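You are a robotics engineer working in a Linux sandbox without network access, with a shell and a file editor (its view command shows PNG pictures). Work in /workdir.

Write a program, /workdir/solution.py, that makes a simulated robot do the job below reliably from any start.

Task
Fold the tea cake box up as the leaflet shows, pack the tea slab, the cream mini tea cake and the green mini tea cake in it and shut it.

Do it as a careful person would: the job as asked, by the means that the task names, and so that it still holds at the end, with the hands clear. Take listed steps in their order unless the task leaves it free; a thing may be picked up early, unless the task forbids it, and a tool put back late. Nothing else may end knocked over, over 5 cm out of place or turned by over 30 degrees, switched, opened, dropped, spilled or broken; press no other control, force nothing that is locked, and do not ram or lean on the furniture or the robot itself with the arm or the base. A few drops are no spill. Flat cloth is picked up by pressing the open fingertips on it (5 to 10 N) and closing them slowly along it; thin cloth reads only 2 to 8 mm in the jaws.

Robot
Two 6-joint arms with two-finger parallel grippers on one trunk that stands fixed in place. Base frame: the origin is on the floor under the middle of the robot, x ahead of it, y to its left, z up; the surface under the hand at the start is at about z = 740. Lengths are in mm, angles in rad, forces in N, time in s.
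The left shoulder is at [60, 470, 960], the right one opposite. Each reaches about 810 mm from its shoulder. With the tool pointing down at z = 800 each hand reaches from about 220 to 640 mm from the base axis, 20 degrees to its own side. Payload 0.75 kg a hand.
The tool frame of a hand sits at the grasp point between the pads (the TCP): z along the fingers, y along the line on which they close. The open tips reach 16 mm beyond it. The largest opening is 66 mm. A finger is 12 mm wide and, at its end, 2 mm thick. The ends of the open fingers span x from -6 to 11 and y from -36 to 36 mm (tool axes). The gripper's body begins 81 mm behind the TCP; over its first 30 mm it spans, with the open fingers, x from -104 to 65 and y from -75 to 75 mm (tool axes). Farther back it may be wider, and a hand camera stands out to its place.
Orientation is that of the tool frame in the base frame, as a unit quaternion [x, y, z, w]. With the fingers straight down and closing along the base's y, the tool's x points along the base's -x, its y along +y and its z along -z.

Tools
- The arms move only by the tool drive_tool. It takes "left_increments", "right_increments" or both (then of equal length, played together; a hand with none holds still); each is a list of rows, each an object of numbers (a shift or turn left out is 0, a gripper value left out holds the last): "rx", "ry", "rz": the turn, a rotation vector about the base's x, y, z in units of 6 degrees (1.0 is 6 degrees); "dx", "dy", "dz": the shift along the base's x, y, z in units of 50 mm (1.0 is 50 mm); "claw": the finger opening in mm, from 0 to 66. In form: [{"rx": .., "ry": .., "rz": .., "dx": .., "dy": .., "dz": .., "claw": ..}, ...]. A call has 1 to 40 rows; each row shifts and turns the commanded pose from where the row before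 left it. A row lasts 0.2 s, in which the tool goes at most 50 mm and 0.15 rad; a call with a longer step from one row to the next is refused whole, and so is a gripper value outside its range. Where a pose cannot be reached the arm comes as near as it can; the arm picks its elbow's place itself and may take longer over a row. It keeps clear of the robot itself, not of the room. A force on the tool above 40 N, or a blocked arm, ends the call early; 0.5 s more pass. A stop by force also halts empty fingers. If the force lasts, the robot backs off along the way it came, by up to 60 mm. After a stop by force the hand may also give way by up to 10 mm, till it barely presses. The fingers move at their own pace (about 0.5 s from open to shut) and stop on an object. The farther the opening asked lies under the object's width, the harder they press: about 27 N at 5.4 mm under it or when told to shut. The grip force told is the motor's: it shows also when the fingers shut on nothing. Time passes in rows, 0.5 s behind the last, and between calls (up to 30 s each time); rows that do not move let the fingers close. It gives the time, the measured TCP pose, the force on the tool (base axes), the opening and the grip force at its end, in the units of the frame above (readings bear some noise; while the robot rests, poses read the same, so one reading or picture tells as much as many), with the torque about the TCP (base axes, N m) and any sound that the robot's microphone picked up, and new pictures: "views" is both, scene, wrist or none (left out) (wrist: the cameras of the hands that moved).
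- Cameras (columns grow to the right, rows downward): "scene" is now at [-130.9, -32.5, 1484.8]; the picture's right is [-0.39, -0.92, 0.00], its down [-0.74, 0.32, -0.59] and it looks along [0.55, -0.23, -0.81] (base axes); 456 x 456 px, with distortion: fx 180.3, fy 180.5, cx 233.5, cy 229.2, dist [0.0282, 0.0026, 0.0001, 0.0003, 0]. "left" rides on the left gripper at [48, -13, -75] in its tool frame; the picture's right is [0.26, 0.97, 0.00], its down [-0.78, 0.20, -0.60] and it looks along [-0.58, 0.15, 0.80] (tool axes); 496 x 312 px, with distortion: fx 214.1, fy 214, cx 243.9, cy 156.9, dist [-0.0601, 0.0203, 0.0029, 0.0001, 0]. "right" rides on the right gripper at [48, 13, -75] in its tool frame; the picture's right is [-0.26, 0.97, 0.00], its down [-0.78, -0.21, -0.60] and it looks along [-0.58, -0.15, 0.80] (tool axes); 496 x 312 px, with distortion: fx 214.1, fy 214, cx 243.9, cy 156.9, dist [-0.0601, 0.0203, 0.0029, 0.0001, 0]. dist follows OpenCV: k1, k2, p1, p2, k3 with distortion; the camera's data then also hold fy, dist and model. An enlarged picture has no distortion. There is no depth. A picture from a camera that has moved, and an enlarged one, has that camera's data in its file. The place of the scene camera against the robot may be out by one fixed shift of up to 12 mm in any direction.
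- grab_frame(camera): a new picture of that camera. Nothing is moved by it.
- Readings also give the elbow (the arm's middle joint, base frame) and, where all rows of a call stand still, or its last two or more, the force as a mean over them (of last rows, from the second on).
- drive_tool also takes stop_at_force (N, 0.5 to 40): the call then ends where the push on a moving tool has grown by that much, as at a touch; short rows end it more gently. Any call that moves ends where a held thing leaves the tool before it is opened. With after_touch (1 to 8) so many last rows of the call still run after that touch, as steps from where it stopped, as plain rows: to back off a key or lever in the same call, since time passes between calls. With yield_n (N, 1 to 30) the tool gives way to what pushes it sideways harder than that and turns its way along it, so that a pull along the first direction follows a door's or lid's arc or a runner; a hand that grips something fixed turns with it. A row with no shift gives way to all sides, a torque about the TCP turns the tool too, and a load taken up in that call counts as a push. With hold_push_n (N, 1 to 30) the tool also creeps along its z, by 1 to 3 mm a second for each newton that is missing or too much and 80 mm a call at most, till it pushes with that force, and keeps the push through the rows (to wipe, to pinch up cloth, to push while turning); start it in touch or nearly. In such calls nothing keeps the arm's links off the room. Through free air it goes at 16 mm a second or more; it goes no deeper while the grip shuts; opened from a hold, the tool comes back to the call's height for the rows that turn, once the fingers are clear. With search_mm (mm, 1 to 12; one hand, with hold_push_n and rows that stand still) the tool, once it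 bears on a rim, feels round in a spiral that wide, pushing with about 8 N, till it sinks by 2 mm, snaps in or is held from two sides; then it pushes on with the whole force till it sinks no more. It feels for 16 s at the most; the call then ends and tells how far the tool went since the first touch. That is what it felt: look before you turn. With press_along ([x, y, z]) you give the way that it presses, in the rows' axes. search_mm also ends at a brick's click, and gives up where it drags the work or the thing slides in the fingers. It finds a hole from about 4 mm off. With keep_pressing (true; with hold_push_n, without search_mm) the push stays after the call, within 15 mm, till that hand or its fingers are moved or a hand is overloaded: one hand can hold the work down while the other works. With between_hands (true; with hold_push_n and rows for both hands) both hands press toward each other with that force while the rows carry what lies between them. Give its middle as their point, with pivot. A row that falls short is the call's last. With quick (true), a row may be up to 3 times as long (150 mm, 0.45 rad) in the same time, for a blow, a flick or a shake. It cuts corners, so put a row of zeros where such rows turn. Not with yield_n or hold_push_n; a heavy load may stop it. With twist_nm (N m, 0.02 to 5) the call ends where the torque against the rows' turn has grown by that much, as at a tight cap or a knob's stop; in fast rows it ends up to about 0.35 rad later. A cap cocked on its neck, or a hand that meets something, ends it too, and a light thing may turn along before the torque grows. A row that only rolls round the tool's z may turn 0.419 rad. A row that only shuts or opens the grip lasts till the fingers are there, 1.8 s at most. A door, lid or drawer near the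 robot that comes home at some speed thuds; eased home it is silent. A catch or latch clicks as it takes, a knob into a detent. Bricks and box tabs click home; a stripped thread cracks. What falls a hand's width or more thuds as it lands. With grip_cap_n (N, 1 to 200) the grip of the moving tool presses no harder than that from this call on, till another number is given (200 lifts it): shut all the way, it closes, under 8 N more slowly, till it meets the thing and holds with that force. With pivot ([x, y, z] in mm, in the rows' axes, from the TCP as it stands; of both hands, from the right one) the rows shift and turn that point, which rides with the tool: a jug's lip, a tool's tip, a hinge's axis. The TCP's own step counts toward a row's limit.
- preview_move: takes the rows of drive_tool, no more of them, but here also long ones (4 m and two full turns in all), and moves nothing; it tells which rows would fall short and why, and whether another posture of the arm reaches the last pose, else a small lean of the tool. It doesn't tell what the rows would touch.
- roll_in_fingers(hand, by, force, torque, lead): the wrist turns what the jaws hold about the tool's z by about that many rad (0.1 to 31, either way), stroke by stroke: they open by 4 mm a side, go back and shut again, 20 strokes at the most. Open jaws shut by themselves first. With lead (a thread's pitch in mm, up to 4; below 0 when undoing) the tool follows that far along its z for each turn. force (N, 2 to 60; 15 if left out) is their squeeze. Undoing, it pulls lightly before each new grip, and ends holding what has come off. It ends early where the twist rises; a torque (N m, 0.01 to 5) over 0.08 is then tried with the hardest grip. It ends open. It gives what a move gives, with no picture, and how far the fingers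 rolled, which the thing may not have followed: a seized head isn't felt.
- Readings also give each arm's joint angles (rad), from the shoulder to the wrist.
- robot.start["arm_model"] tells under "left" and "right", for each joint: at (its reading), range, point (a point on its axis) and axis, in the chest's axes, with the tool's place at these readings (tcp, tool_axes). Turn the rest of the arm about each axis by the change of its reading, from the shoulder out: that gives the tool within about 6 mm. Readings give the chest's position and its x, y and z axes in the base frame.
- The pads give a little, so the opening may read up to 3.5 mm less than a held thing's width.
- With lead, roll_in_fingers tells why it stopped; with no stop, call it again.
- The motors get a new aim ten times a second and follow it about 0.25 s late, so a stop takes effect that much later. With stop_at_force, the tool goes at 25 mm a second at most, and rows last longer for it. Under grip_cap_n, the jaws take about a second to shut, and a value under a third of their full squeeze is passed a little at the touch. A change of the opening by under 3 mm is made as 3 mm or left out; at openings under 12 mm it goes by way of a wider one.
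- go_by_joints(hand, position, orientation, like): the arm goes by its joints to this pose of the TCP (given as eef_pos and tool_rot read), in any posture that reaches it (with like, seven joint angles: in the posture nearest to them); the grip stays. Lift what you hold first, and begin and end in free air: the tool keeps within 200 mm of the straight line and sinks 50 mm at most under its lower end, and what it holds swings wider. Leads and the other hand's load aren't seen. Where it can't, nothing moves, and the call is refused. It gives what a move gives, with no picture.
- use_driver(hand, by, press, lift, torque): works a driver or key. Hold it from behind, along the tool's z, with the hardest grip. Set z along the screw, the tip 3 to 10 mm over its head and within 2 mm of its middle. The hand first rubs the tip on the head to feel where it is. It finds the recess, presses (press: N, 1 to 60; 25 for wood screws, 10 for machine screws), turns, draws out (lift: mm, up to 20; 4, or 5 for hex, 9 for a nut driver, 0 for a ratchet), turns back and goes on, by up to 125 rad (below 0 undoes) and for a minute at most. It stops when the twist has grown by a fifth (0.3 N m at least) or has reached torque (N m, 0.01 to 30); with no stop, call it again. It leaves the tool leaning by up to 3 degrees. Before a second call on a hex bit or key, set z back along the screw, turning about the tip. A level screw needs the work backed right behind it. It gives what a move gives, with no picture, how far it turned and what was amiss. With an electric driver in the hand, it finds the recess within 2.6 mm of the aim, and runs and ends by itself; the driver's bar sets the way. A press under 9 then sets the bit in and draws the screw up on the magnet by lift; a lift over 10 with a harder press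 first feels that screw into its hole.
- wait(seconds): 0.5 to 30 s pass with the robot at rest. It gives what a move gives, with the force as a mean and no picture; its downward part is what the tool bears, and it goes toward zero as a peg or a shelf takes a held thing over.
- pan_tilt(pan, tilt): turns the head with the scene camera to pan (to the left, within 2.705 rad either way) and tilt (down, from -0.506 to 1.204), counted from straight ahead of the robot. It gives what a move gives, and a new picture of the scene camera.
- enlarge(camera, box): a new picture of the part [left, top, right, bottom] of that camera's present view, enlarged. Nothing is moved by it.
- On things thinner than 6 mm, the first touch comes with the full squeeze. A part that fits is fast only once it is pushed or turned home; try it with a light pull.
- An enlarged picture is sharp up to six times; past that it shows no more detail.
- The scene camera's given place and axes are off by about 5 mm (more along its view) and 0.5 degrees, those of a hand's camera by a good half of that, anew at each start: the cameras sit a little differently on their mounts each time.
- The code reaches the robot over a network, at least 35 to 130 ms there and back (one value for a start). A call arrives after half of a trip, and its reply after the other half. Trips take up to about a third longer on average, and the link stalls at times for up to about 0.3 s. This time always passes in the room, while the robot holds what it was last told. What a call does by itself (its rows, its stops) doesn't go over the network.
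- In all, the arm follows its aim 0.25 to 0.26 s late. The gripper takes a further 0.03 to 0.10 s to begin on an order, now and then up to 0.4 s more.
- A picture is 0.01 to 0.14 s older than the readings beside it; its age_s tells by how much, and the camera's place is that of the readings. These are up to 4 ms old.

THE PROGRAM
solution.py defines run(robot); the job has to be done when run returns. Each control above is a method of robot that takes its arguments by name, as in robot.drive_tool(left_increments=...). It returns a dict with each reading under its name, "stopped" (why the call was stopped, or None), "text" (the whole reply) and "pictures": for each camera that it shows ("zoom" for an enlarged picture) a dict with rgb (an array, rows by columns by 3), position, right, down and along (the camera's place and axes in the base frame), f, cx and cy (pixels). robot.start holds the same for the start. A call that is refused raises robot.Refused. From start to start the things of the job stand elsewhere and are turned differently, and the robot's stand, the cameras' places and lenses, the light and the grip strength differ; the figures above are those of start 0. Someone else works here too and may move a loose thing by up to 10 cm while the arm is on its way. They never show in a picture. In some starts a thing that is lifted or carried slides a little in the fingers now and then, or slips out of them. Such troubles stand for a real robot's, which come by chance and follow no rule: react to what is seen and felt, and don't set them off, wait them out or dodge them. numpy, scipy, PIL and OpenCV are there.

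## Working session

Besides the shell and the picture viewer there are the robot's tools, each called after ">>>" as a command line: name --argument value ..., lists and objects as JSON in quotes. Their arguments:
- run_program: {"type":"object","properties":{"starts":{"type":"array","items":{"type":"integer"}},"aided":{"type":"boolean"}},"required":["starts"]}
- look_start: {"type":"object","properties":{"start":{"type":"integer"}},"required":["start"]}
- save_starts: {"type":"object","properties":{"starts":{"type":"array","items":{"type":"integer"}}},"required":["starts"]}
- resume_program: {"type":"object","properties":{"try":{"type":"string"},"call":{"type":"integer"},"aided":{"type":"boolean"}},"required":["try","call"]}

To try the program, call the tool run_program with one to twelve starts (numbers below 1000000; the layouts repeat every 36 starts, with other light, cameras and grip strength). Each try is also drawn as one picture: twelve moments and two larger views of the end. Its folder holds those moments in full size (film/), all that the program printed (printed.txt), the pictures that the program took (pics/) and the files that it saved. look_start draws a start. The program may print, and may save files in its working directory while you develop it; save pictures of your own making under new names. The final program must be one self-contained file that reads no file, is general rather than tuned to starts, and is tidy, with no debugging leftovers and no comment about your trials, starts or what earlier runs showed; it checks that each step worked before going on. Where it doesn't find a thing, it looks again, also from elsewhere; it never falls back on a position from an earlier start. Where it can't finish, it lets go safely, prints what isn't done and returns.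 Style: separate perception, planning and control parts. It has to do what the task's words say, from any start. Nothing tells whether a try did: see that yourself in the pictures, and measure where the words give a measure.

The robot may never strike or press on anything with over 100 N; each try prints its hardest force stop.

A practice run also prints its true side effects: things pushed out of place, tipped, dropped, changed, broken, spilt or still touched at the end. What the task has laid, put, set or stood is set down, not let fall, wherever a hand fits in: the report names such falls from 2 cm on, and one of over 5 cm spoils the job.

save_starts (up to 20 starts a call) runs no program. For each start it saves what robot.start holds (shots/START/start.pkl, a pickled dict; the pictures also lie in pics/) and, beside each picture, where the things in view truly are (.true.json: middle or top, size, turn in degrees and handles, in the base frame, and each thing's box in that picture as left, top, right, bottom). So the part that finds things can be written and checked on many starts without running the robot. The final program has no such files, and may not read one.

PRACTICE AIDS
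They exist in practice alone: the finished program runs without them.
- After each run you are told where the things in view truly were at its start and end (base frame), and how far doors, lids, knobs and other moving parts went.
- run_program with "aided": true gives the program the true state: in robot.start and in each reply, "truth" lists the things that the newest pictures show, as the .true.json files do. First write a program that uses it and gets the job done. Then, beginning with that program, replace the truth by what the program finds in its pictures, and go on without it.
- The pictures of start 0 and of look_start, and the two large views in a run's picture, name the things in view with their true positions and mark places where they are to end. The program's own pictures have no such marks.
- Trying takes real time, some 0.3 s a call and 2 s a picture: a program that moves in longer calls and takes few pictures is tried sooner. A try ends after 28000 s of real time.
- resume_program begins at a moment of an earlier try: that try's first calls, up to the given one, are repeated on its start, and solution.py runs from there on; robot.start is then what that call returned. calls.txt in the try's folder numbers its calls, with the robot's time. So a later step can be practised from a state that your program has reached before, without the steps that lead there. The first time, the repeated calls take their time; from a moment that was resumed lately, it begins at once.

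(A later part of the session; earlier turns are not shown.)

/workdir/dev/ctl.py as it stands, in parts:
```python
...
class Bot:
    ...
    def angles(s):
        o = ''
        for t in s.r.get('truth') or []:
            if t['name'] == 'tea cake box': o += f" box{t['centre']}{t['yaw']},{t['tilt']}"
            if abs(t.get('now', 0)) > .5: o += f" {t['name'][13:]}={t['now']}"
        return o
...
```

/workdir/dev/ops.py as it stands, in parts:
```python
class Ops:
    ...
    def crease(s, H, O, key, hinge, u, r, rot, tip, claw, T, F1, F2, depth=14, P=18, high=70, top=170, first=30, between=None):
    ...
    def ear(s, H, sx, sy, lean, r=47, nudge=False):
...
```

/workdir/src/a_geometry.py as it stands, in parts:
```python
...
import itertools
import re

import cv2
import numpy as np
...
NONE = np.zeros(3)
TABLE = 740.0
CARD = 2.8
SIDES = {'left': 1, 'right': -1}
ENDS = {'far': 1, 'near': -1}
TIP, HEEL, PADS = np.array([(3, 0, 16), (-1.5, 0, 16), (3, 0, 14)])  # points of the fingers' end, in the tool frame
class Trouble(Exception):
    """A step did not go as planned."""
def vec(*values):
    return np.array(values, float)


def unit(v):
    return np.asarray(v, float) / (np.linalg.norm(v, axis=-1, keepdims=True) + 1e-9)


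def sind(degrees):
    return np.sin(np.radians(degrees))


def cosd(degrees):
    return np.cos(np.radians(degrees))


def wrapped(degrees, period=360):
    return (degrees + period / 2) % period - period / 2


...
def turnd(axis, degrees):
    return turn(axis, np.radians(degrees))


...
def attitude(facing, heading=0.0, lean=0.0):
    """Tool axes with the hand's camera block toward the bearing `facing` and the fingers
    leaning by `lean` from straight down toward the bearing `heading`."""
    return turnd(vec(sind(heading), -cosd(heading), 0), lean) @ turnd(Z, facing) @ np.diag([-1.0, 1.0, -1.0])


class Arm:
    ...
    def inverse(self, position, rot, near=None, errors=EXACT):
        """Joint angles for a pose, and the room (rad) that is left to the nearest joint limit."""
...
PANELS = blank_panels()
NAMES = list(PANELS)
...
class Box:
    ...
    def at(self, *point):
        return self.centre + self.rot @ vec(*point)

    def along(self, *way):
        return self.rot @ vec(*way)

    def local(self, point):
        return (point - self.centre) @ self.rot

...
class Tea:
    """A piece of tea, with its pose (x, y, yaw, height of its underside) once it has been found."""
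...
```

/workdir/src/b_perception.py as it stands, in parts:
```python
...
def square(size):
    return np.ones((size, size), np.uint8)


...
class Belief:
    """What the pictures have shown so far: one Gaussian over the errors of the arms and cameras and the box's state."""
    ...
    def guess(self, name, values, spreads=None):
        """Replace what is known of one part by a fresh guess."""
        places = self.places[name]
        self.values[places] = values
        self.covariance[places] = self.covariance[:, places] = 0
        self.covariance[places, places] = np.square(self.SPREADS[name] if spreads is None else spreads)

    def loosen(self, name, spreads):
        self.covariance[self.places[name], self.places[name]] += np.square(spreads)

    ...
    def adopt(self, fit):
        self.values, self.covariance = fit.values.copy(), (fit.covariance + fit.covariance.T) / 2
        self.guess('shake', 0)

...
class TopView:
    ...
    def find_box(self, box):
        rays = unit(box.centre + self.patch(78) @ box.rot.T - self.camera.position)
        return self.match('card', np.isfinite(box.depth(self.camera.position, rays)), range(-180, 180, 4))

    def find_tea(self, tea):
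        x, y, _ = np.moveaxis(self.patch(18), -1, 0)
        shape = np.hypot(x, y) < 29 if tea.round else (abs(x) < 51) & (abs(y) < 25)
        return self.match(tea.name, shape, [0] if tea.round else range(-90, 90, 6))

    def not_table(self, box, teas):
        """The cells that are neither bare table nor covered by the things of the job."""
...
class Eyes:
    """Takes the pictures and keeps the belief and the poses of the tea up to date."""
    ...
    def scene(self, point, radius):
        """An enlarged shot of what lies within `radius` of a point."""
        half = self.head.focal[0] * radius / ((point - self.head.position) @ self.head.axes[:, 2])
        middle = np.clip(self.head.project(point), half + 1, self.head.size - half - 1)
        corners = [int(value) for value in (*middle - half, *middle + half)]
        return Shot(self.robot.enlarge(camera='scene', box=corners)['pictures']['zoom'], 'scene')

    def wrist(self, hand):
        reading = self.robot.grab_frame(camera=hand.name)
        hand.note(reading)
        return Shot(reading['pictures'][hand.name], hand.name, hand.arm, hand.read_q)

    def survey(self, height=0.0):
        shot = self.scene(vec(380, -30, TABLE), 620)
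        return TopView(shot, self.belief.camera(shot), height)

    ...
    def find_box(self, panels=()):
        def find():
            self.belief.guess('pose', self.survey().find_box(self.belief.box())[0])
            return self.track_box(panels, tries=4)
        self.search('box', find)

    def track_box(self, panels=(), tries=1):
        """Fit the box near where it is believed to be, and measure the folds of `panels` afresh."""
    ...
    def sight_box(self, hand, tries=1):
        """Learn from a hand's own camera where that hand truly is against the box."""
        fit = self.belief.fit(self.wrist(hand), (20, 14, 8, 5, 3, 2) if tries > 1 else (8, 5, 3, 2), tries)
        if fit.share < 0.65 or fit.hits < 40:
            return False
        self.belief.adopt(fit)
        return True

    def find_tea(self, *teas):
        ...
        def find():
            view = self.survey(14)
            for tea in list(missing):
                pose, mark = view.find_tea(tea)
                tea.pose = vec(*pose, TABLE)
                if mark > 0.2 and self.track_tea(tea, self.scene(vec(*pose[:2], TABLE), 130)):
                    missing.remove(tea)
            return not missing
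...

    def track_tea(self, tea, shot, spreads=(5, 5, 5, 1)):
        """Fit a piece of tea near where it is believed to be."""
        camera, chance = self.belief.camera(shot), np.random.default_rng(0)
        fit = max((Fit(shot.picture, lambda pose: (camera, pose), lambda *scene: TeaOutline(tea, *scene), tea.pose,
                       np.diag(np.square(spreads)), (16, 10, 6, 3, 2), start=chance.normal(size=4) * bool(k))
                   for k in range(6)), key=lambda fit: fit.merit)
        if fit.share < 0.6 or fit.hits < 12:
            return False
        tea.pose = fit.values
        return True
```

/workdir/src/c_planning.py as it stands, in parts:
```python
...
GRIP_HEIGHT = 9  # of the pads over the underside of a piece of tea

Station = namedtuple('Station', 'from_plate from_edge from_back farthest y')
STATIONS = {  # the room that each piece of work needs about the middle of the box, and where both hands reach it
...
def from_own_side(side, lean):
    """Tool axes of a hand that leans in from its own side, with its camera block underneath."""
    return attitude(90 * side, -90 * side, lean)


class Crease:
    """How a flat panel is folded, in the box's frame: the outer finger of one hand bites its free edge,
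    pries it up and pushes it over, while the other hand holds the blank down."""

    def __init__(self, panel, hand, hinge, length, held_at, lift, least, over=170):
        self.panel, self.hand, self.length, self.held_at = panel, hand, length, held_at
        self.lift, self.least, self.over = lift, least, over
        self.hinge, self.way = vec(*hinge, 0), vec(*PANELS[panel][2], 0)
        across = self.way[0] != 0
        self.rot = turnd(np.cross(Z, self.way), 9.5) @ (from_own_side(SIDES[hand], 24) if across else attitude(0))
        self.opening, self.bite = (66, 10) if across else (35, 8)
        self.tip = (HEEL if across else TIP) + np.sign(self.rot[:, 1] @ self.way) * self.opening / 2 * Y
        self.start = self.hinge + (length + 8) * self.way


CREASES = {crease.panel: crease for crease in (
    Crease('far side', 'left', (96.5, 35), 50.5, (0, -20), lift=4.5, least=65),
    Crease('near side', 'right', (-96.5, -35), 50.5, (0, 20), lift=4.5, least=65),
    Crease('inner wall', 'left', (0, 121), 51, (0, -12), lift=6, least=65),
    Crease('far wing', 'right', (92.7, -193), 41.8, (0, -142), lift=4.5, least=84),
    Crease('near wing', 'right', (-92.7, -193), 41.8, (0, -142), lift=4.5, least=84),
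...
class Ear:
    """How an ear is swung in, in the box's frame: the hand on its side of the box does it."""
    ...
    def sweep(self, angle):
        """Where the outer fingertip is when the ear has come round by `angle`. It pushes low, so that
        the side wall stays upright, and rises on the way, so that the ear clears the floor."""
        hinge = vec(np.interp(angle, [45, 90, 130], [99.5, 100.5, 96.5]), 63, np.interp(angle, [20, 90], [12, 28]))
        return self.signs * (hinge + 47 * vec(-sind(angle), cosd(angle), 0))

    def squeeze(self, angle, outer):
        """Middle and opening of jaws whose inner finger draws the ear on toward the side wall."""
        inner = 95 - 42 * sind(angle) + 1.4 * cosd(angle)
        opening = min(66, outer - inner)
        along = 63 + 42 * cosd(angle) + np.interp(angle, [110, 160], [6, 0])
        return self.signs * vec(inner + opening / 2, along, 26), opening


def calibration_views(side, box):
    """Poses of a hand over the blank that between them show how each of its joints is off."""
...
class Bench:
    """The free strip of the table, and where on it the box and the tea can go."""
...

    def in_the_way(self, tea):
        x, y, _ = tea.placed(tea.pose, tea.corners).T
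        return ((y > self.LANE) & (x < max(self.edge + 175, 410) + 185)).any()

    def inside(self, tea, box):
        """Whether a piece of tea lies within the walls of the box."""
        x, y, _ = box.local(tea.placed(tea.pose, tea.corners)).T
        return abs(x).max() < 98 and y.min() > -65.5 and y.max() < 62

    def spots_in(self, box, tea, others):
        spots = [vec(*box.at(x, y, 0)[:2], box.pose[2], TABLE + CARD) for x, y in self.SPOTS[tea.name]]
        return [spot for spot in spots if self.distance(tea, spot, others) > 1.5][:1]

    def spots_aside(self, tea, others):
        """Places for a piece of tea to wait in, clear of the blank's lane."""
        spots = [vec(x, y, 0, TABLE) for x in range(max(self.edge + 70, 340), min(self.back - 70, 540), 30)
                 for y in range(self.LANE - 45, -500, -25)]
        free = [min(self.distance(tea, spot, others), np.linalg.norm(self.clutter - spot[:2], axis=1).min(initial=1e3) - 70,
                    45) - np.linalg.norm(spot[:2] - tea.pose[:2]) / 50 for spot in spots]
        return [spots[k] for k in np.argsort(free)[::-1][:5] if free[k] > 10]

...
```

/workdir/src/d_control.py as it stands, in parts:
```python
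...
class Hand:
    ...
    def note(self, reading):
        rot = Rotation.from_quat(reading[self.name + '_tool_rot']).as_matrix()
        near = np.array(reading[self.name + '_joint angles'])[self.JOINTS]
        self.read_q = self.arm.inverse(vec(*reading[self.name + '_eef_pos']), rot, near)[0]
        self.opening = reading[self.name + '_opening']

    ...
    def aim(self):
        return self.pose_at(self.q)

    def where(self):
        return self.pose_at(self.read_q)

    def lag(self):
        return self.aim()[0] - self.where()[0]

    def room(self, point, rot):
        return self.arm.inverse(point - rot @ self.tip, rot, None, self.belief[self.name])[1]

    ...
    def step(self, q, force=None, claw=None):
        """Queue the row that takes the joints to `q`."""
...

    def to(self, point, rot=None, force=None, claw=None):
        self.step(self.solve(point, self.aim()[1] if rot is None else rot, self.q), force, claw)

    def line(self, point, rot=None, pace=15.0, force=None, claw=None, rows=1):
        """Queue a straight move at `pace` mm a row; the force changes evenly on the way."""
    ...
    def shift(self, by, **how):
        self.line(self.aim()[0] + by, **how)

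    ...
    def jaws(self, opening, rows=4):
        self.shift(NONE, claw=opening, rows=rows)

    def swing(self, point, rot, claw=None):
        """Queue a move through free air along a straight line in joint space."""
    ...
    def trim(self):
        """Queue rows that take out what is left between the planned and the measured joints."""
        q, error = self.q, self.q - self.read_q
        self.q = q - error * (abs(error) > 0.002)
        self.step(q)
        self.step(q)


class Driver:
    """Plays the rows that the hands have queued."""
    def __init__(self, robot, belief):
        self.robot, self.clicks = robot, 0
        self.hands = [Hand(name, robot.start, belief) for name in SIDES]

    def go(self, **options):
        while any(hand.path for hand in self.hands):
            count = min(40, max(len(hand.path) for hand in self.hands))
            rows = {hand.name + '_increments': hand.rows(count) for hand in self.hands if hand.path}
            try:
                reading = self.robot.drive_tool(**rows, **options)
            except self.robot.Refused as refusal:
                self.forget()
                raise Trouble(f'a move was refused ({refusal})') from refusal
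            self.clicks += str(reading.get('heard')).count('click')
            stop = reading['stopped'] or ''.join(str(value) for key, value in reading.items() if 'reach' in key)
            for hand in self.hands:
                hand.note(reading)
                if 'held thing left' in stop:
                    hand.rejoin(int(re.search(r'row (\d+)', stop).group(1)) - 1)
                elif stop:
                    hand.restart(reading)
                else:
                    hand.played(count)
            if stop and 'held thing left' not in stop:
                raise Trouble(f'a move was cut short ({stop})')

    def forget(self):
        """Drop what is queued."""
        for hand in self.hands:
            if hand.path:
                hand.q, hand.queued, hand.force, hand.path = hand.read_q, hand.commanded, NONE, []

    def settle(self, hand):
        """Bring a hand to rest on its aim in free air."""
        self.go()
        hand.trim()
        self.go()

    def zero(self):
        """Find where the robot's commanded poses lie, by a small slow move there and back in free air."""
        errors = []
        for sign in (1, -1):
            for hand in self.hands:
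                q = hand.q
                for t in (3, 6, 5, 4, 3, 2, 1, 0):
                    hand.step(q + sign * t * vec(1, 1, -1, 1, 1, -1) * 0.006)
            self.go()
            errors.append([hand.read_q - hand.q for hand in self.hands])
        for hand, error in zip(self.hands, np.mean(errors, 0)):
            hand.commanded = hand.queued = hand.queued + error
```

```bash
cd /workdir && python3 - <<'EOF'
import re
p='src/a_geometry.py'; s=open(p).read()
s=s.replace("import re\n","import re\nfrom collections import namedtuple\n")
open(p,'w').write(s)
p='src/d_control.py'; s=open(p).read()
s=s.replace('''        self.robot, self.clicks = robot, 0
''','''        self.robot, self.clicks, self.unsure = robot, 0, True
''')
s=s.replace('''            for hand in self.hands:
                hand.note(reading)
                if 'held thing left' in stop:''','''            self.unsure |= bool(stop)
            for hand in self.hands:
                hand.note(reading)
                if 'held thing left' in stop:''')
s=s.replace('''        hand.trim()
        self.go()

    def zero''','''        hand.trim()
        self.go()
        if np.linalg.norm(hand.lag()) > 2:
            hand.rebase(np.clip(hand.read_q - hand.q, -0.015, 0.015))
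            hand.trim()
            self.go()

    def zero''')
s=s.replace('''            hand.commanded = hand.queued = hand.queued + error
''','''            hand.rebase(error)
        self.unsure = False
''')
s=s.replace('''    def to(self, point, rot=None''','''    def rebase(self, error):
        """The robot's commanded pose has turned out to lie off by these joint angles."""
        self.commanded = self.queued = self.queued + error

    def to(self, point, rot=None''')
open(p,'w').write(s)
EOF
cat > src/d_moves.py <<'EOF'

class Moves:
    """What the hands do with the box and the tea."""

    HOLD = 18  # the push that pins the blank down
    FULL_GRIP = 200

    def __init__(self, robot, belief):
        self.belief, self.driver = belief, Driver(robot, belief)
        self.left, self.right = self.hands = self.driver.hands

    @property
    def box(self):
        return self.belief.box()

    def pair(self, name):
        """The hand of this name, and the other one."""
        return self.hands[::SIDES[name]]

    def go(self, **options):
        self.driver.go(**options)

    def grip(self, hand, force):
        self.go()
        hand.jaws(0, rows=8 if force < 8 else 6)
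        self.go(grip_cap_n=force)

    def rise(self, hand, height):
        """Stop pushing and go straight up, as far as the arm can."""
        if hand.force.any():
            hand.push(NONE, rows=2)
        point, rot = hand.aim()
        for goal in np.arange(TABLE + height, point[2], -10):
            if hand.room(vec(*point[:2], goal), rot) > 0.025:
                return hand.line(vec(*point[:2], goal), pace=20)
        return None

    def park(self, *hands):
        """Take the hands out of the way and out of the scene camera's view."""
        for hand in hands or self.hands:
            self.rise(hand, 110)
            hand.tip, home = TIP, vec(330, 400 * hand.side, 990)
            if np.linalg.norm(hand.aim()[0] - home) > 20:
                hand.swing(home, from_own_side(hand.side, 10))
        self.go()
        if self.driver.unsure and not hands:
            self.driver.zero()

    def withdraw(self):
        """Let go of whatever the hands are at, and park them."""
        self.driver.forget()
        for hand in self.hands:
            hand.shift(NONE, force=NONE, claw=hand.opening + 20 if hand.opening > 1.5 else None, rows=4)
        self.park()

    def poise(self, hand, tip, point, rot, opening, height=80):
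        """Bring a point of the fingers over a place on the box."""
        box = self.box
        self.rise(hand, 70)
        hand.tip = tip
        hand.swing(box.at(*point[:2], height), box.rot @ rot, opening)

    def poise_to_hold(self, hand, spot, lean=28):
        self.poise(hand, HEEL, spot, from_own_side(hand.side, lean), 0)

    def hold(self, hand, spot, force=HOLD):
        """Come down on the flat card from above and pin it to the table."""
        box = self.box
        hand.line(box.at(*spot, max(15, hand.aim()[0][2] - TABLE)))
        hand.line(box.at(*spot, 15))
        hand.line(box.at(*spot, CARD), pace=4)
        hand.push(-force * Z)

    def drag(self, hands, goal, pace=12):
        """Slide the box over the table under the fingertips that press on it."""
        box, way = self.box, goal - self.box.pose
        grips = [box.local(hand.aim()[0]) for hand in hands]
        count = 2 + int((np.linalg.norm(way[:2]) + 3 * abs(way[2])) / pace)
        for t in np.arange(1, count + 1) / count:
            x, y, yaw = box.pose + way * t
            for hand, grip in zip(hands, grips):
                point = vec(x, y, TABLE) + turnd(Z, yaw) @ grip
                hand.to(point, force=-8 * Z + 3.5 * unit(point - hand.aim()[0]))
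        for hand in hands:
            hand.push(-8 * Z, rows=2)
        self.go()

    def touch_down(self, hand, crease):
        """Set the biting fingertip on the table beyond a panel's edge. Gives the crease's place at the height felt."""
        start = self.box.at(*crease.start)
        hand.line(start + 12 * Z)
        hand.line(start - 2.5 * Z, pace=3)
        hand.push(-4 * Z, rows=2)
        self.go()
        return vec(*self.box.at(*crease.hinge)[:2], hand.where()[0][2])

    def bite(self, hand, holder, crease, hinge, force):
        """Slide the fingertip against the panel's edge. Gives the crease's place as felt there."""
        way = self.box.along(*crease.way)
        hand.line(hinge + (crease.length + 8) * way, force=-2 * Z)
        hand.line(hinge + (crease.length - 1) * way, force=-3 * way - 1.5 * Z, rows=4)
        hand.line(hinge + crease.length * way, force=-force * way, rows=3)
        holder.push(-self.HOLD * Z + force / 2 * way)
        self.go()
        return hinge + np.clip((hand.where()[0] - hinge) @ way - crease.length, -7, 7) * way

    def pry(self, hand, holder, crease, hinge, force, up=30):
        """Lift a flat panel by the friction on its edge, so that it keeps a gap that a fingertip can enter."""
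        way, length = self.box.along(*crease.way), crease.length
        pivot = self.bite(hand, holder, crease, hinge, force)
        for angle in (2, 5, 8, 11, 14, 17, 21, 25, *range(30, up + 1, 5)):
            lift = crease.lift * np.interp(angle, [0, 10, 30], [0, 0.62, 0.95])
            hand.to(pivot + length * ray(way, angle), force=lift * ray(way, angle + 90) - force * ray(way, 0.8 * angle))
        self.go()
        reached = hand.where()[0] - pivot
        if np.degrees(np.arctan2(reached[2], reached @ way)) > up + 22:
            raise Trouble('the fingertip slipped off the edge')
        holder.push(-self.HOLD * Z, rows=2)
        hand.line(pivot + (length + 3) * ray(way, up - 8), force=NONE, rows=2)
        hand.line(pivot + (length + 10) * ray(way, up / 2), rows=2)
        hand.line(hinge + (length + 8) * way, pace=3)
        self.go()

    def push_over(self, hand, holder, crease, hinge):
        """Push a panel far over, since the card springs back about half of the way."""
        way, force, inner = self.box.along(*crease.way), 0.6 * crease.bite, crease.length * 0.74
        pivot = self.bite(hand, holder, crease, hinge, force)
        for angle in (2, 5, 9, 14, 20, 26, 33, 40, 48, 56, 64, 74, 84, 94, *np.linspace(105, crease.over, 6)):
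            push = (crease.lift * np.interp(angle, [0, 15, 30, 90], [0, 0.6, 0.9, 0.6]) * ray(way, angle + 90)
                    - np.interp(angle, [25, 60], [force, 0]) * ray(way, angle))
            radius = np.interp(angle, [30, 70], [crease.length, inner])
            hand.to(pivot + radius * ray(way, angle) + np.interp(angle, [90, 180], [0, 4]) * Z, force=push)
            holder.push(-self.HOLD * Z - (push @ way) / 2 * way, rows=1)
        if crease.over > 160:
            hand.line(pivot - inner * way + 4 * Z, force=-15 * Z, rows=4)
        self.go()
        holder.push(-self.HOLD * Z, rows=2)
        for angle in range(crease.over, 59, -15):
            hand.to(pivot + inner * ray(way, angle) + 4 * Z, force=NONE)
        hand.shift(12 * way + 60 * Z)
        self.go()

    def swing_ear(self, hand, ear):
        box = self.box
        hand.tip = ear.tip
        hand.line(box.at(*ear.sweep(-80)[:2], 70), box.rot @ ear.rot, claw=66)
        hand.line(box.at(*ear.sweep(-80)))
        for angle in (*range(-65, 51, 12), *range(60, 161, 10)):
            hand.to(box.at(*ear.sweep(angle)), force=-1.5 * (angle > 0) * box.along(*ear.signs * vec(cosd(angle), sind(angle), 0)))
        for angle in (145, 130, 115):
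            hand.to(box.at(*ear.sweep(angle)), force=NONE)
        hand.shift(45 * Z)
        self.go()

    def pinch_ear(self, hand, ear):
        """Fold an ear flat against its side wall, so that it stays square."""
        box = self.box

        def jaws_at(angle, outer, up=0):
            point, opening = ear.squeeze(angle, outer)
            hand.line(box.at(*point) + up * Z, box.rot @ ear.rot, claw=opening)

        hand.tip = TIP
        jaws_at(55, 132, up=48)
        jaws_at(55, 132)
        for angle in (65, 80, 95, 110, 120, 130, 140, 150, 160):
            jaws_at(angle, np.interp(angle, [90, 130, 160], [117.5, 109.5, 102.5]))
        hand.line(box.at(*ear.signs * vec(94, 21, 26)), claw=0, rows=6)
        self.go(grip_cap_n=10)
        for angle in (160, 145, 130, 115, 100, 85, 75):
            jaws_at(angle, 120)
        hand.shift(48 * Z)
        self.go()

    def nudge_wall(self, hand, ear):
        """Push a side wall upright again after its ears have drawn it outward."""
        box, sign = self.box, ear.signs[0]
        hand.tip = ear.tip
        hand.line(box.at(sign * 127, 15, 74), claw=66)
        hand.line(box.at(sign * 127, 15, 32))
        hand.line(box.at(sign * 97.5, 15, 32), pace=6, force=box.along(-sign, 0, 0))
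        hand.line(box.at(sign * 117, 15, 36), force=NONE)
        hand.shift(40 * Z)
        self.go()

    def lift_front_wall(self, x):
        """Pull the flat front wall up by the standing inner wall, so that it keeps a gap for a fingertip."""
        box, hand = self.box, self.left
        hand.tip = TIP
        hand.line(box.at(x, 123, 75), box.rot @ attitude(0), claw=45)
        hand.line(box.at(x, 123, 32))
        self.grip(hand, self.FULL_GRIP)
        for angle in range(5, 46, 5):
            hand.to(box.at(x, 64.5 + 57 * cosd(angle), 31.4 + 57 * sind(angle)), force=5 * Z)
        hand.line(box.at(x, 114, 54), force=NONE)
        hand.jaws(66, rows=3)
        self.go()

    def straddle(self, x, outer, inner, **how):
        """Put the left fingertips at two places (y, z) across the front wall."""
        box, span = self.box, outer - inner
        self.left.tip = TIP
        self.left.line(box.at(x, *(outer + inner) / 2), box.rot @ attitude(0, -90, np.degrees(np.arctan2(-span[1], span[0]))),
                       claw=min(66, np.linalg.norm(span)), **how)

    def raise_front_wall(self, x, start):
        """Raise the front wall from the fold `start` with the outer finger; the inner one comes over the inner wall."""
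        def jaws_at(angle, radius, back=0.0, **how):
            lean = np.interp(angle, [10, 40, 90], [30, 36, 48])
            outer = vec(66.5, 1.4) + radius * vec(cosd(angle), sind(angle)) + 3 * vec(sind(angle), -cosd(angle))
            outer += back * vec(sind(lean), cosd(lean))
            self.straddle(x, outer, outer + 66 * vec(-cosd(lean), sind(lean)), **how)

        if start < 30:
            self.straddle(x, vec(144, 40), vec(79, 51))
            jaws_at(6, 70)
            first = 8
        else:
            first = start - 10
            jaws_at(first, 44, back=60)
        for angle in np.linspace(first, 88, 10):
            push = 3 * (angle > first) * self.box.along(0, -sind(angle), cosd(angle))
            jaws_at(angle, np.interp(angle, [10, 50], [50, 44]), force=push)
        self.go()

    def roll_inner_wall(self, x):
        """Press the inner wall down over the ears, keeping the inner fingertip near its free edge."""
        hand, root = self.left, vec(65.5, 57)

        def jaws_at(angle, force):
            inner = root + np.interp(angle, [55, 90], [46, 42]) * vec(-sind(angle), cosd(angle))
            self.straddle(x, vec(70, np.interp(angle, [55, 120, 180], [45, 30, 17])),
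                          inner + 2.4 * vec(cosd(angle), sind(angle)), force=-force * Z, rows=2)

        def reached():
            self.go()
            point, rot = hand.where()
            y, z = self.box.local(point - rot[:, 1] * hand.opening / 2)[1:] - root
            return np.degrees(np.arctan2(-y, z)) % 360

        for angle in (55, 70, 90):
            jaws_at(angle, 4 * (angle > 80))
        angle, force = reached(), 6
        for _ in range(14):
            if angle > 160:
                return
            jaws_at(min(178, angle + 12), force)
            before, angle = angle, reached()
            if angle < before + 7:
                force = min(force + 4, 20)
        raise Trouble('the inner wall does not go down')

    def latch(self, x):
        """The right hand presses the wall's top down while the left one pinches the tabs over their slots.
        Gives the number of clicks heard."""
        box, left, right = self.box, self.left, self.right
        left.line(box.at(x, 66, 9), box.rot @ attitude(0, 180, 6), pace=3, force=NONE, claw=16)
        self.rise(right, 70)
        right.line(box.at(-82, 57.5, 72), box.rot @ attitude(-110, 70, 20), claw=0)
        right.line(box.at(-82, 57.5, 62))
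        self.driver.settle(right)
        self.driver.clicks = 0
        for force in (29, 31, 33):
            right.line(box.at(-82, 57.5, 54.5), force=-force * Z, rows=6)
            self.grip(left, self.FULL_GRIP)
            left.jaws(30)
            self.go()
            if self.driver.clicks > 1:
                break
        right.push(NONE)
        left.jaws(60)
        self.go()
        return self.driver.clicks

    def over(self, pose, rot, height, **how):
        """Bring the right hand's pads to `height` above where they would hold a piece of tea at this pose."""
        self.right.line(vec(*pose[:2], pose[3] + GRIP_HEIGHT + height), rot, **how)

    def poise_over(self, tea, rot):
        self.right.tip = PADS
        self.right.swing(vec(*tea.pose[:2], TABLE + GRIP_HEIGHT + 75), rot, 66)
        self.go()

    def holds(self, tea):
        return tea.width - 9 < self.right.opening < tea.width + 5

    def take(self, tea, rot, height):
        """Pick a piece of tea up with a grip that leaves no dent."""
        self.over(tea.pose, rot, 24)
        self.driver.settle(self.right)
        self.over(tea.pose, rot, 0, pace=8)
        self.grip(self.right, 4.5)
        if not self.holds(tea):
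            raise Trouble('the fingers missed it')
        self.over(tea.pose, rot, height, pace=12)

    def set_down(self, tea, spot, offset=NONE, slide=NONE):
        """Lower what the right hand holds onto a spot, coming in `slide` beside it, and let go.
        `offset` is how far it lies off the middle of the pads."""
        hand, point = self.right, vec(*spot[:2], spot[3] + GRIP_HEIGHT) - offset
        hand.line(vec(*(point + slide)[:2], hand.aim()[0][2]))
        self.driver.settle(hand)
        hand.line(point + slide + 5 * Z, pace=10)
        hand.line(point + 3 * Z, pace=3)
        hand.line(point - Z, rows=2)
        hand.jaws(tea.width + 7)
        hand.shift(75 * Z, pace=10)
        self.go()

    def across(self, y, z):
        return self.box.at(0, y, z)

    def brace_front(self):
        """Pin the box down by the inner corner of its front wall."""
        self.left.line(self.across(55, 64))
        self.left.line(self.across(55, 51.5), pace=3)
        self.left.push(self.box.along(0, -1, -12))

    def lift_lid(self):
        """Pull the lid and the back wall up by the flap, so that they keep a gap for the fingers."""
        hand = self.right

        def pose(angle):
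            lean = max(28 - angle, -13)
            return self.across(*BACK_HINGE + 174 * rearward(angle) + 17 * rearward(90 - lean)), self.box.rot @ attitude(0, 90, lean)

        point, rot = pose(0)
        hand.line(point - 70 * rot[:, 2], rot, claw=34)
        hand.line(point)
        self.grip(hand, 15)
        for angle in (*range(3, 73, 3), *range(67, 31, -5)):
            hand.to(*pose(angle))
        hand.jaws(50)
        hand.shift(40 * Z)
        self.go()

    def raise_lid(self, start):
        """Push the lid and the back wall upright from underneath, beginning at the fold `start`."""
        hand, box = self.right, self.box

        def pose(angle, radius=150):
            lean = np.interp(angle, [55, 90], [62, 36])
            gap = 2 + 25 * np.tan(np.radians(max(0, 113 - lean - angle)))
            return self.across(*BACK_HINGE + radius * rearward(angle) + gap * rearward(angle - 90)), box.rot @ attitude(0, 90, lean)

        hand.line(self.across(-285, 180), box.rot @ attitude(0, 90, 15), claw=0)
        hand.line(*pose(start, 200))
        hand.line(*pose(start))
        for angle in np.linspace(start + 3, 90, 13):
            hand.to(*pose(angle), force=1.5 * box.along(0, *rearward(angle + 90)))
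        self.go()

    def lower_lid(self, angle, force, brace=0.0, radius=None):
        """Queue a row that pushes the lid to this fold with the upper finger; the lower one backs the back wall."""
        radius = radius or np.interp(angle, [5, 45, 59, 60, 90], [98, 56, 46, 57, 61])
        upper = LID_HINGE + radius * rearward(90 + angle) + 2 * rearward(angle)
        lean, opening = np.interp(angle, [60, 75, 90], [36, 23, 9]), np.interp(angle, [10, 35], [0, 66])
        self.right.to(self.across(*upper - opening / 2 * vec(cosd(lean), sind(lean))), self.box.rot @ attitude(0, 90, lean),
                      force=self.box.along(0, *force * rearward(angle + 180) + vec(brace, 0)), claw=opening)

    def tip_lid(self):
        """Bring the upright lid forward until its flap hangs over the front wall."""
        for angle in (*range(0, 31, 5), *range(33, 58, 3)):
            self.lower_lid(angle, 2 + angle / 30)
        self.go()
        if np.linalg.norm(self.right.lag()) > 14:
            raise Trouble('the lid jams')
        for radius in (46, 49, 52, 55, 57):
            self.lower_lid(60, 4, radius=radius)
        self.go()

    def tuck_flap(self):
        """The left hand turns the flap in behind the front wall while the right one presses the lid home."""
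        left, right, box = self.left, self.right, self.box

        def on_flap(lid, fold):
            return self.across(*LID_HINGE + 123 * rearward(90 + lid) + 29 * rearward(90 + lid + fold) + 2.5 * rearward(lid + fold))

        left.push(NONE, rows=2)
        for point in (self.across(76, 66), self.across(90, 105), on_flap(60, 40)):
            left.line(point)
        self.go()
        for fold in (*range(48, 81, 8), *range(85, 110, 4)):
            force = np.interp(fold, [55, 109], [0, 4.5])
            left.to(on_flap(60, fold), force=force * box.along(0, *rearward(240 + fold)))
            self.lower_lid(60, 4, 0.7 * force)
        self.go()
        for angle in range(62, 73, 2):
            self.lower_lid(angle, 4, 3.2)
            left.to(on_flap(angle, 109))
        for angle in (74, 76, 78):
            self.lower_lid(angle, 5, 3.2)
            left.to(self.across(53.5, 60), force=box.along(0, -4.5, -1))
        self.go()
        for share in (0.66, 0.33, 0):
            self.lower_lid(78, 5, 3.2 * share)
            left.to(self.across(61.5 - 8 * share, 61), force=box.along(0, -4.5 * share, 0))
        left.shift(box.along(0, 25, 8), pace=8)
        self.go()
        for angle in range(80, 91, 2):
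            self.lower_lid(angle, 7)
        right.push(-12 * Z)
        self.go()
        right.push(NONE, rows=2)
        right.shift(box.along(0, -3, 8), pace=2)
        right.shift(box.along(0, -10, 50))
        self.go()

EOF
cat > src/e_job.py <<'EOF'

# ---------------------------------------------------------------------------------------------------------------------
# The job
# ---------------------------------------------------------------------------------------------------------------------

def apart(pose, other):
    """How far apart two poses of a thing are, with a degree counted as 2 mm."""
    return np.linalg.norm(pose[:2] - other[:2]) + 2 * abs(wrapped(pose[2] - other[2], 180))


class Job:
    """The steps of the job. Each one is tried until a look with the hands clear shows that it is done."""

    TRIES = 5

    def __init__(self, robot):
        self.belief = Belief()
        self.eyes, self.moves, self.bench = Eyes(robot, self.belief), Moves(robot, self.belief), None
        self.teas = [Tea(name) for name in ('tea slab', 'cream cake', 'green cake')]

    def steps(self):
        ears = [Ear(f'{end} {side} ear') for end in ENDS for side in ('back', 'front')]
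        return [('find the things', self.prepare),
                *((f'fold the {end} side wall', self.fold, CREASES[end + ' side']) for end in ENDS),
                *((f'fold the {ear.panel} in', self.fold_ear, ear) for ear in ears),
                ('crease the inner wall', self.fold, CREASES['inner wall']),
                ('roll the front wall over the ears', self.build_front),
                *((f'fold the {panel}', self.fold, CREASES[panel]) for panel in ('far wing', 'near wing', 'flap')),
                *((f'pack the {tea.name}', self.pack, tea) for tea in self.teas),
                ('shut the lid', self.shut)]

    @property
    def box(self):
        return self.belief.box()

    def achieve(self, action, done, *details):
        """Repeat an action, with the number of the try, until `done` says that it has worked."""
        reason = 'it did not hold'
        for attempt in range(self.TRIES):
            try:
                action(attempt, *details)
                self.moves.park()
            except Trouble as trouble:
                reason = trouble
                self.moves.withdraw()
            if done():
                return
        raise Trouble(reason)

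    def look(self, *panels):
        """Find the box again and measure the folds of these panels."""
        if not self.eyes.track_box(panels):
            self.eyes.find_box(panels)
        return self.box.folds

    def confirm(self, hand):
        """With the hands poised, make sure that the box still lies where they were sent."""
        self.moves.go()
        before = self.belief['pose']
        if not (self.eyes.track_box() or self.eyes.sight_box(hand)) or apart(before, self.belief['pose']) > 15:
            raise Trouble('the box has moved')

    def pin(self, hand, holder, spot, force=Moves.HOLD):
        """Hold the blank down with one hand, and see from the other one where it now lies."""
        self.confirm(hand)
        self.moves.hold(holder, spot, force)
        self.moves.go()
        self.belief.loosen('pose', (1.5, 1.5, 0.5))
        if not self.eyes.sight_box(hand):
            self.confirm(hand)

    def prepare(self):
        self.moves.park()
        self.eyes.find_box()
        for hand in self.moves.hands:
            self.calibrate(hand)
        self.eyes.find_tea(*self.teas)
        self.bench = Bench(self.eyes.survey().not_table(self.box, self.teas))

    def calibrate(self, hand):
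        """Look at the flat blank from many sides, to learn where the hand truly is."""
        for _ in range(self.TRIES):
            before, sighted = copy.deepcopy(self.belief), 0
            for point, rot in calibration_views(hand.side, self.box):
                hand.swing(point, rot, 66)
                hand.shift(NONE, rows=2)
                self.moves.go()
                sighted += self.eyes.sight_box(hand, tries=8)
            self.moves.park()
            self.look()
            if sighted > 3 and apart(before['pose'], self.belief['pose']) < 25:
                return
            self.belief.adopt(before)
            self.eyes.find_box()
        raise Trouble(f'the {hand.name} camera does not make out the box')

    def station(self, work):
        """Slide the box to where there is room for a piece of work."""
        for _ in range(8):
            goal = self.bench.station(work, self.box)
            if goal is None:
                return
            self.clear_lane()
            spots = self.bench.drag_spots(self.box)
            hands = [hand for hand in self.moves.hands if hand.name in spots]
            for hand in hands:
                self.moves.poise_to_hold(hand, spots[hand.name], 20 if hand.side > 0 else 28)
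            self.confirm(hands[0])
            for hand in hands:
                self.moves.hold(hand, spots[hand.name], 8)
            self.moves.go()
            self.moves.drag(hands, goal if len(hands) > 1 else vec(*goal[:2], self.box.pose[2]))
            self.moves.park()
            self.belief.guess('pose', goal)
            self.look()
        raise Trouble('the box cannot be brought within reach')

    def others(self, tea):
        return [other for other in self.teas if other is not tea]

    def clear_lane(self):
        """Set aside any tea that the blank would run into."""
        loose = [tea for tea in self.teas if not self.bench.inside(tea, self.box)]
        self.eyes.refind_tea(*loose)
        for tea in sorted(loose, key=lambda tea: tea.pose[1]):
            def done():
                self.eyes.refind_tea(tea)
                return not self.bench.in_the_way(tea)

            if self.bench.in_the_way(tea):
                self.achieve(self.set_aside, done, tea)

    def fold(self, crease):
        panels = [crease.panel] + [name for name in NAMES if PANELS[name][0] == crease.panel and 'ear' in name]
        self.achieve(self.try_fold, lambda: self.look(*panels)[crease.panel] >= crease.least, crease)

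    def try_fold(self, attempt, crease):
        moves, double = self.moves, crease.panel == 'inner wall'
        hand, holder = moves.pair(crease.hand)
        self.station(crease.panel)
        flat = self.box.folds[crease.panel] < 15
        moves.poise(hand, crease.tip, crease.start, crease.rot, crease.opening)
        if double and flat:
            moves.poise(holder, HEEL, (5, 82), attitude(-90, 75, 34), 0, height=90)
        else:
            moves.poise_to_hold(holder, crease.held_at)
        self.pin(hand, holder, (5, 82) if double and flat else crease.held_at)
        hinge = moves.touch_down(hand, crease)
        if flat:
            moves.pry(hand, holder, crease, hinge, crease.bite + 1.5 * attempt, up=40 if double else 30)
        if double and flat:
            moves.rise(holder, 25)
            holder.line(self.box.at(*crease.held_at, 25), self.box.rot @ from_own_side(holder.side, 28))
            moves.hold(holder, crease.held_at)
            moves.go()
        moves.push_over(hand, holder, crease, hinge)
        if double:
            self.belief.guess('wall top', 10, 3)

    def fold_ear(self, ear):
        self.achieve(self.try_ear, lambda: self.look(ear.wall, ear.panel, ear.wall)[ear.panel] >= ear.least, ear)

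    def try_ear(self, _, ear):
        moves = self.moves
        hand, holder = moves.pair(ear.hand)
        self.station(ear.station)
        fresh = self.box.folds[ear.panel] < 60
        moves.poise(hand, ear.tip, ear.sweep(-80), ear.rot, 66)
        moves.poise_to_hold(holder, ear.held_at)
        self.pin(hand, holder, ear.held_at, 12)
        if fresh:
            moves.swing_ear(hand, ear)
            self.belief.guess(ear.panel, 85, 5)
        if not (fresh and ear.front):
            moves.pinch_ear(hand, ear)
        if ear.front:
            moves.nudge_wall(hand, ear)

    def build_front(self):
        self.achieve(self.try_front, lambda: self.look('front wall')['front wall'] > 83)

    def try_front(self, _):
        moves, x, spot = self.moves, 35, (-40, -45)
        self.station('inner wall')
        start = self.box.folds['front wall']
        moves.poise(moves.left, TIP, (x, 123), attitude(0), 66, height=110)
        moves.poise_to_hold(moves.right, spot)
        self.pin(moves.left, moves.right, spot)
        if start < 30:
            moves.lift_front_wall(x)
        moves.raise_front_wall(x, start)
        moves.roll_inner_wall(x)
        if moves.latch(x) > 1:
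            for panel, fold in LATCHED.items():
                self.belief.guess(panel, fold, 1.5)

    def set_aside(self, _, tea):
        self.carry(tea, lambda: self.bench.spots_aside(tea, self.others(tea)), 28)

    def pack(self, tea):
        def done():
            self.look()
            self.eyes.refind_tea(tea)
            return self.bench.inside(tea, self.box)

        self.achieve(self.try_pack, done, tea)

    def try_pack(self, attempt, tea):
        self.station('inside')
        self.eyes.refind_tea(tea)

        def spots():
            return self.bench.spots_in(self.box, tea, self.others(tea))

        if self.bench.transfer(tea, spots(), 66, self.box, self.others(tea)):
            self.carry(tea, spots, 66)
        else:
            self.set_aside(attempt, tea)

    def carry(self, tea, spots, height):
        """Take a piece of tea to the best of some spots, looking closely before both the grip and the release."""
        moves, hand = self.moves, self.moves.right
        transfer = self.bench.transfer(tea, spots(), height, self.box, self.others(tea))
        if transfer is None:
            raise Trouble(f'the hand has no way to the {tea.name}')
        planned = tea.pose
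        moves.poise_over(tea, transfer.take)
        moves.over(tea.pose, transfer.take, 35)
        moves.go()
        if not self.eyes.track_tea(tea, self.eyes.wrist(hand)) or apart(planned, tea.pose) > 25:
            raise Trouble(f'the {tea.name} has moved')
        moves.take(tea, turnd(Z, 0 if tea.round else tea.pose[2] - planned[2]) @ transfer.take, height)
        moves.over(transfer.spot, transfer.put, height, pace=20)
        moves.go()
        if not moves.holds(tea):
            raise Trouble(f'the {tea.name} slipped out of the fingers')
        spot, held = transfer.spot, hand.where()[0] - GRIP_HEIGHT * Z
        tea.pose = vec(*held[:2], spot[2], held[2])
        self.eyes.track_tea(tea, self.eyes.wrist(hand), (4, 4, 4, 2))
        offset = vec(*tea.pose[:2], tea.pose[3]) - held
        moves.set_down(tea, spot, offset, self.box.along(0, 8 * (height > 50), 0))
        tea.pose = spot

    def shut(self):
        def done():
            folds = self.look('back wall', 'lid')
            return folds['back wall'] > 80 and folds['lid'] > 84

        self.achieve(self.try_shut, done)

    def try_shut(self, _):
        moves = self.moves
        self.station('inside')
        moves.poise(moves.left, TIP, (0, 55), attitude(0, -90, 45), 0, height=100)
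        moves.poise(moves.right, TIP, (0, -280), attitude(0, 90, 28), 34)
        self.confirm(moves.right)
        moves.brace_front()
        moves.go()
        self.belief.loosen('pose', (1.5, 1.5, 0.5))
        self.eyes.sight_box(moves.right)
        moves.lift_lid()
        moves.raise_lid(27)
        moves.tip_lid()
        moves.tuck_flap()
        for panel, fold in SHUT.items():
            self.belief.guess(panel, fold, 2)


def run(robot):
    job = Job(robot)
    steps = job.steps()
    for number, (_, step, *details) in enumerate(steps):
        try:
            step(*details)
        except Trouble as trouble:
            job.moves.withdraw()
            print(f'Stopped, because {trouble}. Not done:', '; '.join(what for what, *_ in steps[number:]))
            return
    print('The box is folded, packed and shut.')
EOF
python3 - <<'EOF'
p='/workdir/src/c_planning.py'; s=open(p).read()
s=s.replace('''Station = namedtuple(''','''BACK_HINGE, LID_HINGE = vec(-66.5, 1.4), vec(-66.5, 51.9)  # (y, z) in the box's frame, with the back wall upright
LATCHED = {'front wall': 89.5, 'wall top': 82, 'inner wall': 98, 'far side': 89, 'near side': 89,
           'far front ear': 90, 'near front ear': 90}
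SHUT = {'back wall': 88, 'lid': 93, 'flap': 86}

Station = namedtuple(''')
s=s.replace('''class Crease:''','''def ray(way, angle):
    """The direction that rises by `angle` from the level direction `way`."""
    return way * cosd(angle) + Z * sind(angle)


def rearward(angle):
    """The direction (y, z) that rises by `angle` from the lid's side of the box."""
    return vec(-cosd(angle), sind(angle))


class Crease:''')
s=s.replace('''    def in_the_way(self''','''    def drag_spots(self, box):
        """Where each hand presses on the blank to slide it; the right one only if it reaches."""
        rot = box.rot @ from_own_side(self.arm.side, 28)
        for spot in ((0, -190), (0, -228))[:1 + (box.folds['flap'] < 15)]:
            if min(self.arm.inverse(box.at(*spot, z) - rot @ HEEL, rot)[1] for z in (0, 80)) > 0.08:
                return {'left': (0, -25), 'right': spot}
        return {'left': (0, -50)}

    def in_the_way(self''')
open(p,'w').write(s)
p='/workdir/src/b_perception.py'; s=open(p).read()
s=s.replace('''    def track_tea(self''','''    def refind_tea(self, *teas):
        """Make sure that pieces of tea still lie where they did, and search for those that do not."""
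        lost = [tea for tea in teas if not self.track_tea(tea, self.scene(vec(*tea.pose[:2], TABLE), 130))]
        if lost:
            self.find_tea(*lost)

    def track_tea(self''')
s=s.replace("mark > 0.2 and","mark > 0 and")
open(p,'w').write(s)
EOF
mv src/d_moves.py src/d_moves.tmp && cat src/d_moves.tmp > src/d_moves.py && rm src/d_moves.tmp; ls src
```

```text
a_geometry.py
b_perception.py
c_planning.py
d_control.py
d_moves.py
e_job.py
```

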